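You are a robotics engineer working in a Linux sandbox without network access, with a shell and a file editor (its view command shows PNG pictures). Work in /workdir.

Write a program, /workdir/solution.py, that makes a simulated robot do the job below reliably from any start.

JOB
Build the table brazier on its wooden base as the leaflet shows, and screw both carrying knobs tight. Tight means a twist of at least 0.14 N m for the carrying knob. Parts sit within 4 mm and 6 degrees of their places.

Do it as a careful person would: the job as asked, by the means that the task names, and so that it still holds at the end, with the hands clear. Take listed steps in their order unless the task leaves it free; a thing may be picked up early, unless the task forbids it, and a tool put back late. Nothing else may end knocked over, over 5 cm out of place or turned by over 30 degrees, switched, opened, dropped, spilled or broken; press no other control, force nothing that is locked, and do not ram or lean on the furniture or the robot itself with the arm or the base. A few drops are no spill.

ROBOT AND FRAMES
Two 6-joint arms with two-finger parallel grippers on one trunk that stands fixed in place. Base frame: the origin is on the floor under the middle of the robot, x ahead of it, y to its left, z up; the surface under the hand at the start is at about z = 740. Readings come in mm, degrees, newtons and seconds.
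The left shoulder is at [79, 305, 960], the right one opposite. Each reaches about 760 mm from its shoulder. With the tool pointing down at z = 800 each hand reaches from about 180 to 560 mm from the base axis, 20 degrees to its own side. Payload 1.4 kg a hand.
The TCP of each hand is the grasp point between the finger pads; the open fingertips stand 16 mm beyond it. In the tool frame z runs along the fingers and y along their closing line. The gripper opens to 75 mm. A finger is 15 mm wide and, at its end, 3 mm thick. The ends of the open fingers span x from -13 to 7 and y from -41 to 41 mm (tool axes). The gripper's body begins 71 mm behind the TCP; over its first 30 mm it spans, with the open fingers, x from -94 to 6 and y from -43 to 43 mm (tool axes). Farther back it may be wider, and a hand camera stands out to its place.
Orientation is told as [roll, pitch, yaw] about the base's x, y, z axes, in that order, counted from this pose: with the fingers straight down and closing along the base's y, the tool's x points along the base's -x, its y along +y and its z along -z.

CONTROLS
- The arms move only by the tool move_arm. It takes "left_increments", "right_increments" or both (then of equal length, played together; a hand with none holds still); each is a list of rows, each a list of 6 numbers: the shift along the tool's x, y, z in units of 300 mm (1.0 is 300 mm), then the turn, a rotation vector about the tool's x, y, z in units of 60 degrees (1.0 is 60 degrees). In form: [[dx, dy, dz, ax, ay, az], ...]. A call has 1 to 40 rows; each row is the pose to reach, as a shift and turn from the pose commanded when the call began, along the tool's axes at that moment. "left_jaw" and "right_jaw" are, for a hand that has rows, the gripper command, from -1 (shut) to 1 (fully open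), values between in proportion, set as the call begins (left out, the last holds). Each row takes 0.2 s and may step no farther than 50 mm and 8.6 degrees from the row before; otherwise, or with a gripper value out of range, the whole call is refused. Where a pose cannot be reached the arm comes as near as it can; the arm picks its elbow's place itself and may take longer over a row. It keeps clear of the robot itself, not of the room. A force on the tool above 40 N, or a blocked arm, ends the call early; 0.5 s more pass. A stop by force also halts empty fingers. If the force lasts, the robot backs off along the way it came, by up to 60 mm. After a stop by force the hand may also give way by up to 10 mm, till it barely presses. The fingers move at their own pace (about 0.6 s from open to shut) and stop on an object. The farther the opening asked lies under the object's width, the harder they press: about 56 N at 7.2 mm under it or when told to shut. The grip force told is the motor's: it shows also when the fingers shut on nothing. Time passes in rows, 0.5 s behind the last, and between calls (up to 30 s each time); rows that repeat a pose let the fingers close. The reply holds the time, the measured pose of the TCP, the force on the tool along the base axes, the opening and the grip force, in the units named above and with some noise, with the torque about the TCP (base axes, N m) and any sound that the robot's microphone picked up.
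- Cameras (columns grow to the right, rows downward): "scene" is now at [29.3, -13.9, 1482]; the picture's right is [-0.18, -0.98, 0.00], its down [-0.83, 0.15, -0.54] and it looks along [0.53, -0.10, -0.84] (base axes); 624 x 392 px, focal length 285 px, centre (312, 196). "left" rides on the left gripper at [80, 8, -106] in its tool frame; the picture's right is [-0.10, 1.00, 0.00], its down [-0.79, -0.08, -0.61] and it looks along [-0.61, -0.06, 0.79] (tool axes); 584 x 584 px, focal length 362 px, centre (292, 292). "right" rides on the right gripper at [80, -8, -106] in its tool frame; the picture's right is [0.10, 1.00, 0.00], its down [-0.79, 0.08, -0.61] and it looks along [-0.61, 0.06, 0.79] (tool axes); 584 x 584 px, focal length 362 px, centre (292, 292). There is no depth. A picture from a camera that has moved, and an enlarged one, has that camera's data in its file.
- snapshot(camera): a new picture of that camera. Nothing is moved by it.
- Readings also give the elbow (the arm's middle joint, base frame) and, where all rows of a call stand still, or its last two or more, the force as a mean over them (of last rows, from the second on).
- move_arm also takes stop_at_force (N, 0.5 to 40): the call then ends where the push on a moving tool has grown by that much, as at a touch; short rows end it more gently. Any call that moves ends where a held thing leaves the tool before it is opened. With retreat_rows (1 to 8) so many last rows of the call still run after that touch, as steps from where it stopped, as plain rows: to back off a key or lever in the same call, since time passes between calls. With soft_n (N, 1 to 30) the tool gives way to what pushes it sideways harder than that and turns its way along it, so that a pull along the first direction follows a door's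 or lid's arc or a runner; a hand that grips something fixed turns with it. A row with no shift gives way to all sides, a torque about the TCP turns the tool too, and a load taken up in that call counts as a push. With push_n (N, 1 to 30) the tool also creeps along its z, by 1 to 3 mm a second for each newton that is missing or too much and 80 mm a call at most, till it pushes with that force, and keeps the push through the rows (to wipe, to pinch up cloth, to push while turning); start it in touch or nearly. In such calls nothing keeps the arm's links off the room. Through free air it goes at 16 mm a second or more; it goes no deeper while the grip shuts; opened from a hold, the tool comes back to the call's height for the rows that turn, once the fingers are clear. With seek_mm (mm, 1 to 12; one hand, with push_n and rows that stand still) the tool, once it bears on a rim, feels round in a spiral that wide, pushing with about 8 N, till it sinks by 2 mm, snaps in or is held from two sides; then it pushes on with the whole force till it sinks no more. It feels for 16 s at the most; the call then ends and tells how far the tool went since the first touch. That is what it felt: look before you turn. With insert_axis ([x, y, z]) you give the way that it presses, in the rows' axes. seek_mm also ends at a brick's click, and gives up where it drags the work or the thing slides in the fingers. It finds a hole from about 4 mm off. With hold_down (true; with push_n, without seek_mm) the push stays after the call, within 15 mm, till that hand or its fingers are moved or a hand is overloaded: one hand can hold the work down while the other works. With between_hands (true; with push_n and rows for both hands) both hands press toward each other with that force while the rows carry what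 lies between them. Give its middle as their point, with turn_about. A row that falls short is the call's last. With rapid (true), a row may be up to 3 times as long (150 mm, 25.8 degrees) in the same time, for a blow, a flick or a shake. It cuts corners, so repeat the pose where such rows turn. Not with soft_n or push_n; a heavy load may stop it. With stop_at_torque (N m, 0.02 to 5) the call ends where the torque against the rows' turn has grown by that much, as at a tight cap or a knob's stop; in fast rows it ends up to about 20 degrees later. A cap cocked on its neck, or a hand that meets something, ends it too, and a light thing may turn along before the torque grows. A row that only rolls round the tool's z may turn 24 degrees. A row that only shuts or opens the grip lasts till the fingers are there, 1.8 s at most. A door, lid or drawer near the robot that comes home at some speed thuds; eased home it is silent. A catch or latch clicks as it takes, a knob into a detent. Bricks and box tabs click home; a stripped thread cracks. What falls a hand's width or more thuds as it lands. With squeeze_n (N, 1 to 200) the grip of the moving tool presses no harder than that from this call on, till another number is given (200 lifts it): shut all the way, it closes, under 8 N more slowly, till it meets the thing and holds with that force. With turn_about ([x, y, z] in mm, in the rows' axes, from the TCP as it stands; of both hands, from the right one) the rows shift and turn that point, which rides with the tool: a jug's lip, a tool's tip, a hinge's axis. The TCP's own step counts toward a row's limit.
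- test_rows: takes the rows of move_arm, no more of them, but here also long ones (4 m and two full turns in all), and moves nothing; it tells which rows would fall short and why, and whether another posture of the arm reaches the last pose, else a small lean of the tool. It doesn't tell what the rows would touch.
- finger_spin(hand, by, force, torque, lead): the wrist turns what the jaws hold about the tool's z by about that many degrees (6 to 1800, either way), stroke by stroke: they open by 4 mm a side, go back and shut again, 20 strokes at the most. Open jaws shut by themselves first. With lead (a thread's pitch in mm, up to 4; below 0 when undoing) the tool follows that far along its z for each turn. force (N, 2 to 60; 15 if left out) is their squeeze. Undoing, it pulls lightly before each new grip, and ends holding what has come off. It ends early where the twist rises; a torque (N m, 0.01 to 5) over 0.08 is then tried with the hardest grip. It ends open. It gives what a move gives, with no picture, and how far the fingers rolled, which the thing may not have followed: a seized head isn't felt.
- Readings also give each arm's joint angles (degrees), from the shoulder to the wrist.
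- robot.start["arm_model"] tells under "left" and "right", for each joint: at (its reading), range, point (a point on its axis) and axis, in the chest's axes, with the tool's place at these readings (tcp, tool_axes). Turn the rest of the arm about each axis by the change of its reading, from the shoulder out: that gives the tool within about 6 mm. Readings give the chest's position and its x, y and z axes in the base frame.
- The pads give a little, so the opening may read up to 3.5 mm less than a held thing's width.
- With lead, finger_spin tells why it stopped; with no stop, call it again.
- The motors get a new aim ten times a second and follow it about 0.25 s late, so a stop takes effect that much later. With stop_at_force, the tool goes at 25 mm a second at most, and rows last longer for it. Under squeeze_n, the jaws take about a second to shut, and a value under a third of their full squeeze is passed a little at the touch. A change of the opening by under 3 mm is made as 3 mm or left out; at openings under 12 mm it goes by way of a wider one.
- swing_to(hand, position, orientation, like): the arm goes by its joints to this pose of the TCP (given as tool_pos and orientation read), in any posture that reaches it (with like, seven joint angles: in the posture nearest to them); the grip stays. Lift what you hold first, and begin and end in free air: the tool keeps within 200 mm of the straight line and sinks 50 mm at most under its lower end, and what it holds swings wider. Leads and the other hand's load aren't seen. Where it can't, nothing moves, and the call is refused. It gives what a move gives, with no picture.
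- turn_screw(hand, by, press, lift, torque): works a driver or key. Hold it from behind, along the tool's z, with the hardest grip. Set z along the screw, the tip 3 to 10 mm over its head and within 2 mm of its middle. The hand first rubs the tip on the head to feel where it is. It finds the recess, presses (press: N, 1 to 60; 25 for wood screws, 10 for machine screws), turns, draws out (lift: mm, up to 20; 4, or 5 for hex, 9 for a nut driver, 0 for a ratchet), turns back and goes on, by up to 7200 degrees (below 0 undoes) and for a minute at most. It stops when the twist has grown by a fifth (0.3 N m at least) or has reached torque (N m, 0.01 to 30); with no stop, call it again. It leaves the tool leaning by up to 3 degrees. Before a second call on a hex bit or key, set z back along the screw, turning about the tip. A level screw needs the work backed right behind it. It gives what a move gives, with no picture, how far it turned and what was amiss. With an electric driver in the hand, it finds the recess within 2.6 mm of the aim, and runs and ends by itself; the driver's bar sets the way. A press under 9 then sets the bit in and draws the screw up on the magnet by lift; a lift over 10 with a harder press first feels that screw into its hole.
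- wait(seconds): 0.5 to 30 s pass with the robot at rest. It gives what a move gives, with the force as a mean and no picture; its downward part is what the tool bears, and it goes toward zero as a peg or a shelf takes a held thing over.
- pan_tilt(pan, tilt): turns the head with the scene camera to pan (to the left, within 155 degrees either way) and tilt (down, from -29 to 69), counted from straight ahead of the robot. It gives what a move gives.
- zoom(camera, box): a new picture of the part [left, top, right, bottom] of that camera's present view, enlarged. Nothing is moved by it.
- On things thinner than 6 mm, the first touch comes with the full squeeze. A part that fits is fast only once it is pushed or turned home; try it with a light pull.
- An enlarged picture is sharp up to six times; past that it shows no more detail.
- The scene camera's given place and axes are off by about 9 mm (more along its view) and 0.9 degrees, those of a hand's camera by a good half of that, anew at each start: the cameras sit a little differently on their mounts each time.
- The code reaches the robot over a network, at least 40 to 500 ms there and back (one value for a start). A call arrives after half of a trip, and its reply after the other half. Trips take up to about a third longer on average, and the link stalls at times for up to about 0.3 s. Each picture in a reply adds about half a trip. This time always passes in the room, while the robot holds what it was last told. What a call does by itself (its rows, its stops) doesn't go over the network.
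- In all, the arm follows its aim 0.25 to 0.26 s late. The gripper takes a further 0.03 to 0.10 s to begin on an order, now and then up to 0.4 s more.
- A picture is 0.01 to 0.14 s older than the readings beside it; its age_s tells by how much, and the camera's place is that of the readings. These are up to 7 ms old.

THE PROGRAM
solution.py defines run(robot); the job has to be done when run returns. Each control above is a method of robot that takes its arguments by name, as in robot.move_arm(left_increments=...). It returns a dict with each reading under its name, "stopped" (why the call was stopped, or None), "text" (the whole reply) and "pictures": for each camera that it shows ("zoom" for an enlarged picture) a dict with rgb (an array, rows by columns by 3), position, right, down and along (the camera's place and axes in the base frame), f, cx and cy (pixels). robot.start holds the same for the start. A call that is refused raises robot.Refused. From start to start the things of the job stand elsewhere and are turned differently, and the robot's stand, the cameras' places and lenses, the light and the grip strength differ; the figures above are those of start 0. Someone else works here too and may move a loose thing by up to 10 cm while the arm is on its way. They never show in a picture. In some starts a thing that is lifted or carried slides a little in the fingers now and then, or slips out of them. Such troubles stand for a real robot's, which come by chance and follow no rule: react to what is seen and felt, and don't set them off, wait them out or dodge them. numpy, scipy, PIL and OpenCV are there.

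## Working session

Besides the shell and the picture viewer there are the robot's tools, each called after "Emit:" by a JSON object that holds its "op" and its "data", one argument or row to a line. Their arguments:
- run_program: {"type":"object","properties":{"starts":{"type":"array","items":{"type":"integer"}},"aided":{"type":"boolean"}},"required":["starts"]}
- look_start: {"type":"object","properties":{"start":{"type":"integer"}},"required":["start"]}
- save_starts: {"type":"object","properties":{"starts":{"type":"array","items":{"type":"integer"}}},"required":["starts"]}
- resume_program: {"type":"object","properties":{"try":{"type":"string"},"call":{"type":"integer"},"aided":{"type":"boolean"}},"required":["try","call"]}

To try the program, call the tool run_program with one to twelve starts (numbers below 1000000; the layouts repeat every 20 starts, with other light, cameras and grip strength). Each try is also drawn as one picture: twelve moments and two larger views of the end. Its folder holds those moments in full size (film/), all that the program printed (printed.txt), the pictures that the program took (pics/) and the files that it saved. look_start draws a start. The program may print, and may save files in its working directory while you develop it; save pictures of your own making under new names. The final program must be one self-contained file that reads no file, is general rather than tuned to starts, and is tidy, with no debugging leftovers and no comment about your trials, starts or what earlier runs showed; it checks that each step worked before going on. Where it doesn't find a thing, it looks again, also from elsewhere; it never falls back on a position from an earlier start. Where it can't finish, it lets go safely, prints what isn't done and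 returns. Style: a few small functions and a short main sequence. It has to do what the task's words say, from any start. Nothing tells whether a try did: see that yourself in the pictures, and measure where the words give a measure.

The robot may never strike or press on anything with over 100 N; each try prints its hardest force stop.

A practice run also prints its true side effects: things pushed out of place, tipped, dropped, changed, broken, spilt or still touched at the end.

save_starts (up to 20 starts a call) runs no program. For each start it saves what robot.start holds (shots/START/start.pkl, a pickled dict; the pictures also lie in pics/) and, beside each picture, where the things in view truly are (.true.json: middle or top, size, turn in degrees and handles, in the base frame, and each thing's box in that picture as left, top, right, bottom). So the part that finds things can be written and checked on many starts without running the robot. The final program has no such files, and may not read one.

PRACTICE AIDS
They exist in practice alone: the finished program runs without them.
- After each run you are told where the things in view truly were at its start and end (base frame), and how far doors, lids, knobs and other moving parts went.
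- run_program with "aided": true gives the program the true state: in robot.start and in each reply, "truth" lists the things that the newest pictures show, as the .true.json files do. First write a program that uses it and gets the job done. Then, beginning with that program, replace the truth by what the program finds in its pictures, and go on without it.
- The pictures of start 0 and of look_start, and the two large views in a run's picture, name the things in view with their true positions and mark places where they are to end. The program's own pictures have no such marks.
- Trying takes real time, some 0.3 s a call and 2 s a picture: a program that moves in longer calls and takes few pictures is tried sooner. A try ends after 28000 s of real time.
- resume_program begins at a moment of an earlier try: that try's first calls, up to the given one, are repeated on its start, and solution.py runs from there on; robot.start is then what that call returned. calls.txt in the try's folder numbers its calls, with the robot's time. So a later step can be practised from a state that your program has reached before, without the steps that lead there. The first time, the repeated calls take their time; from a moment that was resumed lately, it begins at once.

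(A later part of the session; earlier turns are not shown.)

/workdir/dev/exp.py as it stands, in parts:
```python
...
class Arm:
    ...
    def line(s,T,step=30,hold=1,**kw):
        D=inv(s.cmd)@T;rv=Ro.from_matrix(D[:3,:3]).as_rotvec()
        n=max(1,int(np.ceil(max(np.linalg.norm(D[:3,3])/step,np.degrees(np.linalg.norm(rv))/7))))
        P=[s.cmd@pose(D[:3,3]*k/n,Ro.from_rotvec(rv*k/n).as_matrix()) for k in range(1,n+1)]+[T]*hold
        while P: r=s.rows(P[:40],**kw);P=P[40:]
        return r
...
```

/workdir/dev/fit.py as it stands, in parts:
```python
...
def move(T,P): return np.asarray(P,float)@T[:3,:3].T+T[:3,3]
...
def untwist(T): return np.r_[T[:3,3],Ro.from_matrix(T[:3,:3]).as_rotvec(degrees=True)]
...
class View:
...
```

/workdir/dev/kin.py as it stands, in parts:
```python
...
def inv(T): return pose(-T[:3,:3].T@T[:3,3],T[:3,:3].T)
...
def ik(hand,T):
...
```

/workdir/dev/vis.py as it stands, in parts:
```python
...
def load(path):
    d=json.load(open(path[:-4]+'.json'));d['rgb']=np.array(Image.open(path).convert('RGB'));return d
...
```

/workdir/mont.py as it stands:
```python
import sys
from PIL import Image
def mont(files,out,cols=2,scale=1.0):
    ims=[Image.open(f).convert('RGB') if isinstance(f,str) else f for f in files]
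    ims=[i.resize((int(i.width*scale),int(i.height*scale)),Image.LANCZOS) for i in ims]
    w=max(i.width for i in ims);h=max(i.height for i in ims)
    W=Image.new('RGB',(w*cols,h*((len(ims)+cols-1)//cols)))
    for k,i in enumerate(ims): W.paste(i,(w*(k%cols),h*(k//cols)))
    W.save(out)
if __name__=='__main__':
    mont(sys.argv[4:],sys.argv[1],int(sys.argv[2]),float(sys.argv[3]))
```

```bash
cd /workdir/dev; cat > t14.py <<'E'
from kin import *
import json,cv2
from PIL import Image
im=np.full((4*220,6*300,3),255,np.uint8);row=0
for run in('009_start21','009_start24'):
    L=[l for l in json.load(open(f'../runs/{run}/log.json')) if l['kind']=='move' and l['hand']=='left']
    C=np.array([ik('left',np.array(l['cmd'])) for l in L]);Q=np.array([ik('left',np.array(l['now'])) for l in L])
    for a,b in((1,53),(53,105)):
        c,q=C[a:b]-C[a],Q[a:b]-C[a]
        for j in range(6):
            o=np.array([150+300*j,110+220*row]);P=lambda x,y:tuple(map(int,o+[x*50,-y*50]))
            cv2.line(im,P(-2,-2),P(2,2),(200,200,200));cv2.line(im,P(-2,0),P(2,0),(200,200,200));cv2.line(im,P(0,-2),P(0,2),(200,200,200))
            for i in range(1,len(c)):
                col=(255,0,0) if i<44 else (0,0,255)
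                cv2.line(im,P(c[i-1,j],q[i-1,j]),P(c[i,j],q[i,j]),col);cv2.circle(im,P(c[i,j],q[i,j]),2,col,-1)
        row+=1
Image.fromarray(im).save('../tmp/m.png')
E
python t14.py; cd ..; python mont.py tmp/a.png 3 1 $(ls runs/009_start21/pics/*.png | tail -3)
```

```text
(no output)
```

View /workdir/tmp/m.png

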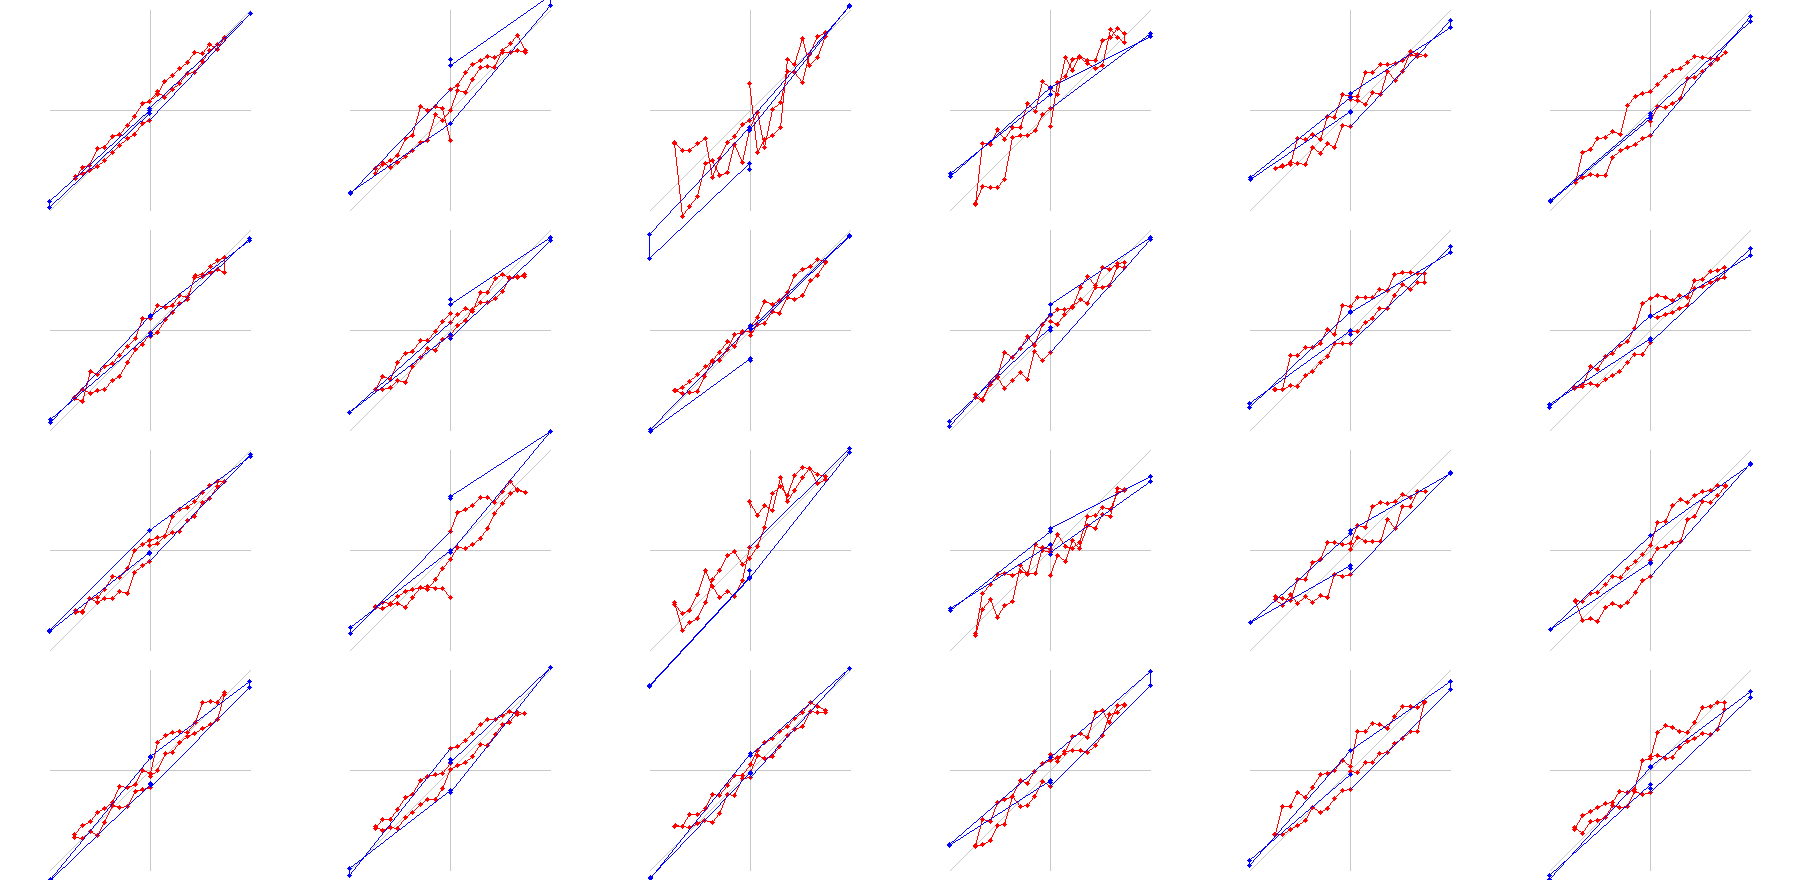

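View /workdir/tmp/a.png

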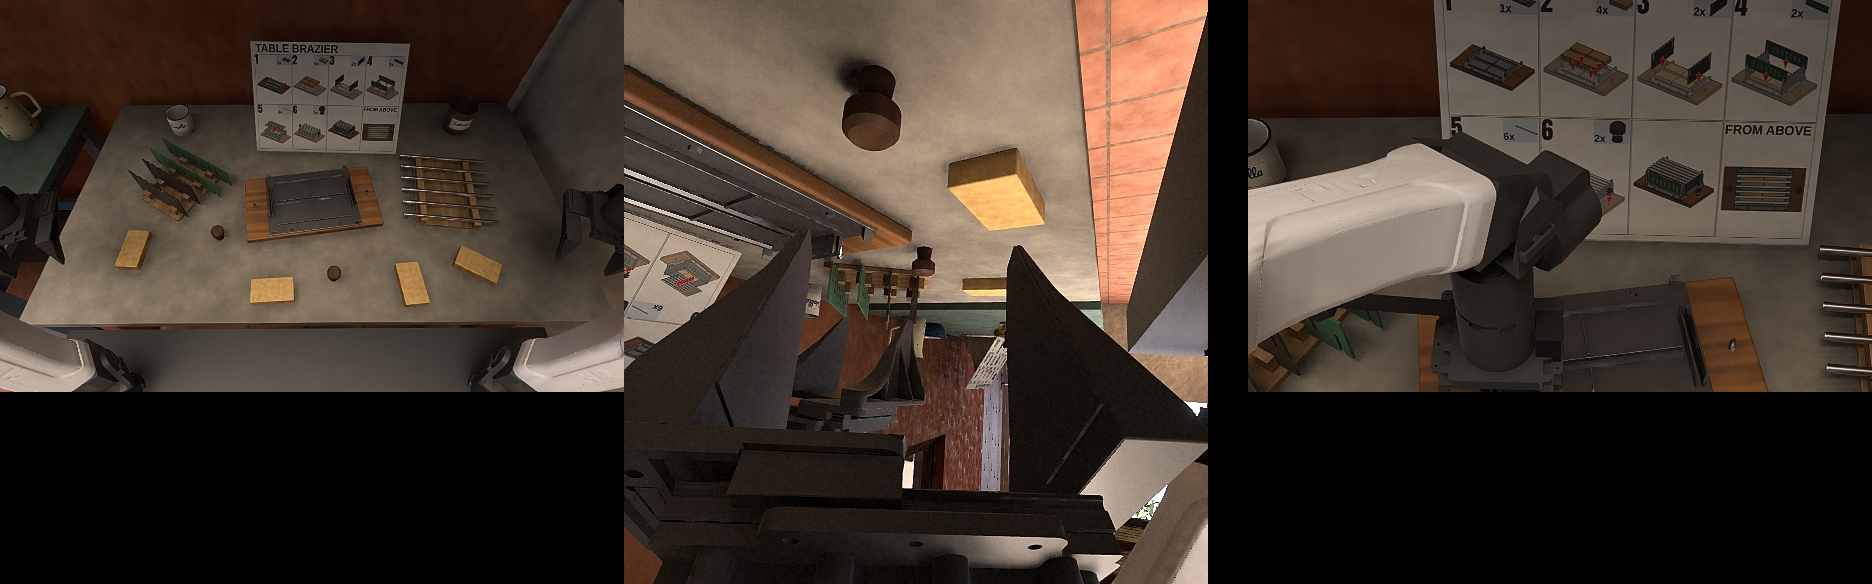

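```bash
cd /workdir/dev; cat > t14.py <<'E'
from fit import *
import json
np.set_printoptions(precision=2,suppress=True,linewidth=220)
for run in('009_start21',):
    L=[l for l in json.load(open(f'../runs/{run}/log.json')) if l['kind']=='move' and l['hand']=='left']
    for l in L[1:30]+L[44:53]:
        C,N=np.array(l['cmd']),np.array(l['now']);j=np.array(l['j']);c=ik('left',C)
        print(c[2].round(2),(N[:3,3]-C[:3,3]).round(1),untwist(inv(C)@N)[3:].round(1),(np.array([-j[0],j[1],j[3],j[4],90-j[5],j[6]])-c).round(1),(ik('left',N)-c).round(1))
E
python t14.py; cat ../runs/009_start21/pics/*right.json | tail -c 500
```

```text
39.26 [0.1 0.7 2.2] [-0.2 -0.4 -0.5] [   0.2   -0.5   14.2  -14.     0.2 -107.6] [ 0.2 -0.6  0.5 -0.3  0.2 -0.3]
39.26 [0.2 0.7 2.2] [-0.2 -0.4 -0.4] [   0.2   -0.5   14.2  -14.     0.2 -107.6] [ 0.2 -0.6  0.5 -0.3  0.2 -0.2]
39.41 [2.7 0.  2.7] [-0.3 -0.3 -0.3] [   0.2    0.1   12.9  -13.4    0.  -108.1] [ 0.2  0.2 -1.   0.4  0.  -0.1]
39.56 [ 1.2 -1.   0.9] [-0.2  0.1 -0.2] [  -0.     0.4   12.9  -13.4   -0.1 -108.2] [-0.1  0.4 -0.9  0.4 -0.2 -0.3]
39.71 [ 0.7 -0.6  0.8] [-0.   0.1 -0.3] [   0.     0.4   12.8  -13.3   -0.2 -108.5] [-0.   0.4 -1.   0.6 -0.1 -0.3]
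39.86 [ 0.9 -0.5 -0.9] [-0.   0.3 -0.3] [  -0.     0.7   12.8  -13.4   -0.3 -108.7] [-0.1  0.7 -0.9  0.5 -0.3 -0.4]
40.01 [-2.   1.1 -2.6] [ 0.6  0.4 -0.1] [   0.     0.2   14.   -13.7   -0.  -109.3] [-0.   0.2  0.3  0.2  0.  -0.1]
40.16 [-0.5 -0.2 -2.4] [ 0.   0.4 -0.1] [  -0.1    0.3   13.8  -13.9   -0.3 -109.4] [-0.2  0.3  0.  -0.1 -0.3 -0.3]
40.31 [-1.1  0.9 -2.5] [ 0.1  0.5 -0.2] [  -0.1    0.1   14.2  -14.    -0.3 -109.7] [-0.1  0.1  0.4 -0.2 -0.3 -0.3]
40.46 [-0.8  0.4 -0. ] [ 0.2  0.2 -0.3] [  -0.     0.2   13.4  -13.3    0.  -109.9] [-0.   0.2 -0.3  0.4 -0.  -0.3]
40.61 [ 0.4 -0.  -0.7] [-0.1  0.2 -0.3] [  -0.1    0.2   13.5  -13.7   -0.2 -110.2] [-0.   0.3 -0.3  0.1 -0.2 -0.3]
40.76 [ 0.5  0.3 -1.5] [-0.2  0.4 -0.3] [  -0.     0.3   13.6  -13.8   -0.4 -110.5] [-0.1  0.2 -0.  -0.2 -0.4 -0.4]
40.76 [-0.5  1.1 -2.4] [ 0.1  0.6 -0.3] [  -0.1    0.3   13.9  -13.8   -0.4 -110.4] [-0.1  0.3  0.1  0.  -0.4 -0.3]
40.61 [-2.1  1.  -2.4] [ 0.4  0.6 -0.2] [  -0.1    0.2   14.   -13.6   -0.2 -110.3] [-0.1  0.3  0.1  0.3 -0.3 -0.3]
40.46 [-0.2  1.4  0.2] [ 0.1  0.2 -0.3] [   0.1   -0.    13.7  -13.6   -0.1 -110.1] [ 0.1  0.  -0.1  0.3 -0.1 -0.2]
40.31 [1.  0.3 2.1] [-0.2 -0.  -0.1] [   0.1    0.    13.3  -13.5   -0.1 -109.9] [ 0.1  0.  -0.5  0.3 -0.1 -0. ]
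40.16 [1.4 1.4 0.8] [-0.1 -0.1 -0.1] [   0.3   -0.    13.6  -13.7   -0.  -109.8] [ 0.3 -0.  -0.2  0.1  0.   0.2]
40.01 [-0.1  1.5  0.4] [ 0.3 -0.   0. ] [   0.2   -0.1   13.9  -13.7    0.2 -109.6] [ 0.2 -0.1  0.   0.2  0.2  0.2]
39.86 [0.6 0.8 2.1] [ 0.2 -0.3  0. ] [   0.2   -0.    13.3  -13.3    0.3 -109.3] [ 0.2 -0.  -0.4  0.5  0.3  0.2]
39.71 [1.3 0.6 2.9] [-0.  -0.4  0.1] [   0.2   -0.1   13.3  -13.4    0.2 -109.1] [ 0.2 -0.2 -0.4  0.3  0.3  0.3]
39.56 [1.5 0.1 2.6] [ 0.2 -0.4  0.1] [   0.3    0.1   12.9  -13.1    0.4 -108.8] [ 0.3  0.2 -1.   0.7  0.5  0.4]
39.41 [1.  0.6 1.3] [-0.  -0.2  0.2] [   0.2   -0.1   13.5  -13.6    0.1 -108.6] [ 0.2 -0.1 -0.2  0.2  0.1  0.4]
39.26 [0.4 0.6 1.6] [ 0.2 -0.2  0.2] [   0.2   -0.1   13.5  -13.4    0.3 -108.2] [ 0.2 -0.  -0.4  0.4  0.3  0.4]
39.11 [1.2 0.6 1.7] [ 0.3 -0.3  0.2] [   0.2    0.2   12.9  -13.1    0.4 -108.1] [ 0.3  0.2 -0.9  0.7  0.5  0.5]
38.96 [1.3 0.5 1.2] [ 0.  -0.2  0.4] [   0.2    0.1   13.3  -13.5    0.2 -107.8] [ 0.2  0.  -0.4  0.3  0.1  0.6]
38.81 [ 1.1 -0.2  2.1] [ 0.1 -0.3  0.4] [   0.2    0.1   13.   -13.2    0.4 -107.5] [ 0.1  0.2 -0.8  0.6  0.3  0.5]
38.66 [ 1.8 -0.2  1. ] [-0.2 -0.1  0. ] [   0.2    0.2   13.1  -13.6    0.  -106.7] [ 0.1  0.2 -0.7  0.2  0.   0.1]
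38.51 [0.2 1.3 0.1] [ 0.3 -0.1  0.1] [   0.2    0.1   13.4  -13.3    0.2 -106.7] [ 0.2  0.1 -0.3  0.4  0.3  0.3]
38.36 [-0.1  0.6  0.9] [ 0.3 -0.2  0.2] [   0.2   -0.    13.5  -13.4    0.3 -106.4] [ 0.1 -0.  -0.2  0.3  0.3  0.3]
39.26 [-0.6 -0.7 -2.1] [ 0.   0.4 -0.3] [  -0.2    0.4   13.7  -13.8   -0.3 -107.4] [-0.2  0.4 -0.2  0.  -0.3 -0.5]
41.26 [ 1.  -0.7 -2.9] [-0.2  0.1 -0.1] [  -0.     0.4   13.7  -14.2   -0.2 -111.7] [-0.1  0.3  0.1 -0.5 -0.2 -0.1]
41.26 [ 1.3 -0.4 -3. ] [-0.3  0.2 -0.2] [  -0.     0.4   13.7  -14.2   -0.3 -111.6] [-0.1  0.3  0.1 -0.5 -0.3 -0.2]
39.26 [-0.2 -0.7  3.7] [-0.  -0.4 -0.1] [   0.1   -0.3   13.4  -13.4    0.3 -107.8] [ 0.  -0.3 -0.4  0.4  0.3 -0.1]
39.26 [-0.5 -0.7  3.5] [-0.  -0.3 -0.1] [  -0.    -0.2   13.4  -13.3    0.3 -107.8] [-0.  -0.3 -0.3  0.4  0.2 -0.1]
37.26 [-0.9  0.2  1.1] [ 0.6 -0.3  0. ] [   0.2    0.2   13.2  -13.1    0.6 -104. ] [ 0.2  0.1 -0.5  0.7  0.6  0.2]
37.26 [-0.2 -1.5  1.4] [ 0.4 -0.4  0.1] [   0.1    0.2   13.   -13.2    0.6 -104. ] [ 0.   0.3 -1.   0.7  0.6  0.2]
39.26 [ 1.2 -1.5 -2.5] [ 0.1  0.1 -0.1] [  -0.     0.9   12.7  -13.4    0.  -107.7] [-0.1  0.9 -1.1  0.3 -0.  -0.2]
39.26 [ 1.  -1.3 -2.8] [ 0.2  0.2 -0.1] [  -0.     1.    12.7  -13.4    0.  -107.7] [-0.1  1.  -1.2  0.5 -0.  -0.2]
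{"position": [219.8, -156.1, 1129.4], "right": [-0.0966, 0.9953, 0.005], "down": [0.7888, 0.0735, 0.6103], "along": [0.6071, 0.0629, -0.7922], "f": 362.5, "cx": 292.0, "cy": 292.0, "age_s": 0.024}{"position": [192.9, -216.3, 891.6], "right": [-0.8979, 0.4354, -0.0642], "down": [0.038, 0.2221, 0.9743], "along": [0.4384, 0.8724, -0.216], "f": 362.5, "cx": 292.0, "cy": 292.0, "age_s": 0.037}
```

```bash
cd /workdir/dev; cat > t14.py <<'E'
from fit import *
import json
np.set_printoptions(precision=1,suppress=True,linewidth=250)
for run in('009_start21','009_start24'):
    L=[l for l in json.load(open(f'../runs/{run}/log.json')) if l['kind']=='move' and l['hand']=='left']
    for a,b in((1,53),(53,105)):
        E=np.array([np.array(l['now'])[:3,3]-np.array(l['cmd'])[:3,3] for l in L[a:b]])
        print(E[:34].T);print('step sd',np.diff(E[1:44],axis=0).std(0)*10,'2nd',(E[3:44]-E[1:42]).std(0)*10, 'repeat',(E[45::2]-E[44::2]).std(0)*10)
E
python t14.py
```

```text
[[ 0.1  0.2  2.7  1.2  0.7  0.9 -2.  -0.5 -1.1 -0.8  0.4  0.5 -0.5 -2.1 -0.2  1.   1.4 -0.1  0.6  1.3  1.5  1.   0.4  1.2  1.3  1.1  1.8  0.2 -0.1  0.7  1.2  1.  -1.1 -1. ]
 [ 0.7  0.7  0.  -1.  -0.6 -0.5  1.1 -0.2  0.9  0.4 -0.   0.3  1.1  1.   1.4  0.3  1.4  1.5  0.8  0.6  0.1  0.6  0.6  0.6  0.5 -0.2 -0.2  1.3  0.6  0.8 -0.1  0.6  1.1  1.4]
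 [ 2.2  2.2  2.7  0.9  0.8 -0.9 -2.6 -2.4 -2.5 -0.  -0.7 -1.5 -2.4 -2.4  0.2  2.1  0.8  0.4  2.1  2.9  2.6  1.3  1.6  1.7  1.2  2.1  1.   0.1  0.9  1.7  2.1  2.1 -1.3 -1.1]]
step sd [10.3  7.  12. ] 2nd [12.6  8.2 17.5] repeat [4.  8.2 2.3]
[[-0.6 -0.7 -0.3  0.4 -0.1  0.8  0.9  1.1  2.2  2.1  1.1  1.3  0.6 -0.7 -0.7 -1.9 -0.9 -1.3 -1.  -0.5 -2.  -1.7 -1.4 -1.6 -1.1 -1.6 -0.8 -1.1 -2.4 -0.9 -1.4 -0.3 -1.9 -1.6]
 [-0.1 -0.4 -0.4  0.1  0.   0.1  0.2  1.3  0.6  1.   0.4 -0.1  0.8  0.6  0.4 -0.3  0.2 -0.8 -0.2 -0.3 -0.2  0.4  0.1  0.4  0.1 -0.8 -0.4 -0.7 -0.7 -0.7  0.  -0.7 -0.1  0. ]
 [-1.1 -1.  -1.3 -0.7 -0.8 -0.9 -1.2 -1.1 -0.9 -0.5 -1.1 -1.1 -1.1 -0.9 -0.4 -0.4  0.1  0.2 -0.  -0.5 -0.3  0.1  0.5  0.1 -0.1  0.2  0.4  0.6  1.   0.8  0.3  0.7  1.   1.1]]
step sd [8.2 5.6 3.9] 2nd [9.6 5.9 5.3] repeat [3.6 0.5 1.1]
[[-0.2 -0.3 -0.6  0.3 -0.1 -1.5 -0.3  0.2 -0.6 -0.2 -0.   0.7  0.7  0.2  0.2 -1.1 -0.7 -0.4 -0.1  0.   0.4  0.2  1.4  0.6  0.5 -1.3 -1.2 -0.6 -0.6 -0.8  0.1 -0.5  0.1  0.3]
 [ 0.5  0.9 -0.2 -0.1 -0.   0.1 -0.8 -0.8  0.1 -0.4 -0.1 -0.7 -0.6  0.7  1.1  1.5  1.1  0.7  1.   1.  -1.1 -0.1  0.4  1.2  0.9 -0.3  0.1  1.1  0.6  0.1  1.7  0.2  1.1  0.8]
 [ 3.5  3.2  2.4  1.   0.8 -2.2 -0.6 -1.6 -2.5 -2.7 -2.1 -2.4 -2.5 -2.  -2.5 -2.3 -0.6  0.1 -1.9 -0.5  1.3  1.9  2.   1.3  0.6  0.9  1.9  1.6  1.9  2.2  1.6  2.1  0.4  0.6]]
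step sd [ 7.5  8.8 10.2] 2nd [ 8.   9.4 13.6] repeat [2.7 0.8 3.3]
[[-1.2 -1.2 -1.2 -0.4  0.7  0.9  1.5  1.5  2.1  0.1  1.4  2.4  1.9  0.4 -0.2 -1.  -1.7 -0.2 -1.4 -1.8 -1.2 -1.6 -1.5 -1.3 -1.9 -1.2 -2.1 -2.  -1.7 -2.3 -2.2 -2.5 -1.7 -1.7]
 [-0.4 -0.4 -0.2  0.5  0.3  0.5  0.9  0.2  0.2 -0.4 -0.1  0.5  0.8  0.4  0.6  0.8 -0.4 -0.2 -0.1  0.1  0.8  0.3 -0.5 -0.1 -1.1 -0.8 -0.3 -0.8 -0.4 -0.8 -0.5 -0.4  0.5  0.3]
 [-0.2 -0.2 -0.7 -0.7 -0.9 -1.4 -1.2 -1.6 -0.9 -0.8 -1.1 -0.6 -0.8 -0.5 -0.8  0.4  0.  -0.  -0.   0.2  0.5  0.3 -0.2  0.3  0.4  0.5  0.4  0.5  0.7  0.4  0.3  0.4  0.5  0.4]]
step sd [9.  5.3 3.7] 2nd [10.2  6.4  4.3] repeat [6.4 1.5 1.5]
```

```bash
cd /workdir/dev; cat > t15.py <<'E'
import sys;sys.path.insert(0,'..')
from vis import *;from mont import mont;from fit import *
import glob
ims=[]
for f in ['../runs/009_start21/pics/005_scene.png','../runs/008_start13/pics/005_scene.png']+[glob.glob(f'../shots/{s}/pics/*scene.png')[0] for s in (4,8,16,3)]:
    try: d=load(f)
    except: d=load(sorted(glob.glob(f[:-13]+'*scene.png'))[1])
    v=View(d);X,Y=np.meshgrid(np.arange(850,100,-3.),np.arange(700,-700,-3.),indexing='ij')
    uv=v.px(move(inv(v.pose),np.dstack([X,Y,0*X+762]))).astype(np.float32);t=cv2.remap(v.tone,uv[...,0],uv[...,1],1)
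    m=np.median(t[60:190,70:400].reshape(-1,3),0);print(m)
    L=cv2.medianBlur(t[...,0].clip(0,255).astype(np.uint8),101)
    for a,lo,hi in((np.log(t[...,0]/(L+1.)+1e-3),-1.5,1),(t[...,1]-m[1],-.5,1.25),(t[...,2]-m[2],-.25,.5)):
        ims.append(Image.fromarray(cv2.applyColorMap(((a-lo)/(hi-lo)*255).clip(0,255).astype(np.uint8),cv2.COLORMAP_TURBO)[...,::-1]))
    ims.append(Image.fromarray(cv2.remap(v.rgb,uv[...,0],uv[...,1],1)))
mont(ims,'../tmp/m.png',4)
E
python t15.py
```

```text
[7.4441330e+01 2.9985052e-01 6.3939998e-03]
[1.1861804e+02 2.4774228e-01 9.9708559e-03]
[7.7309029e+01 2.4599931e-01 4.0972784e-02]
[8.4393097e+01 2.0711954e-01 1.5054114e-02]
[7.0133224e+01 2.7961174e-01 3.7174203e-02]
[8.542360e+01 2.208977e-01 2.454880e-02]
```

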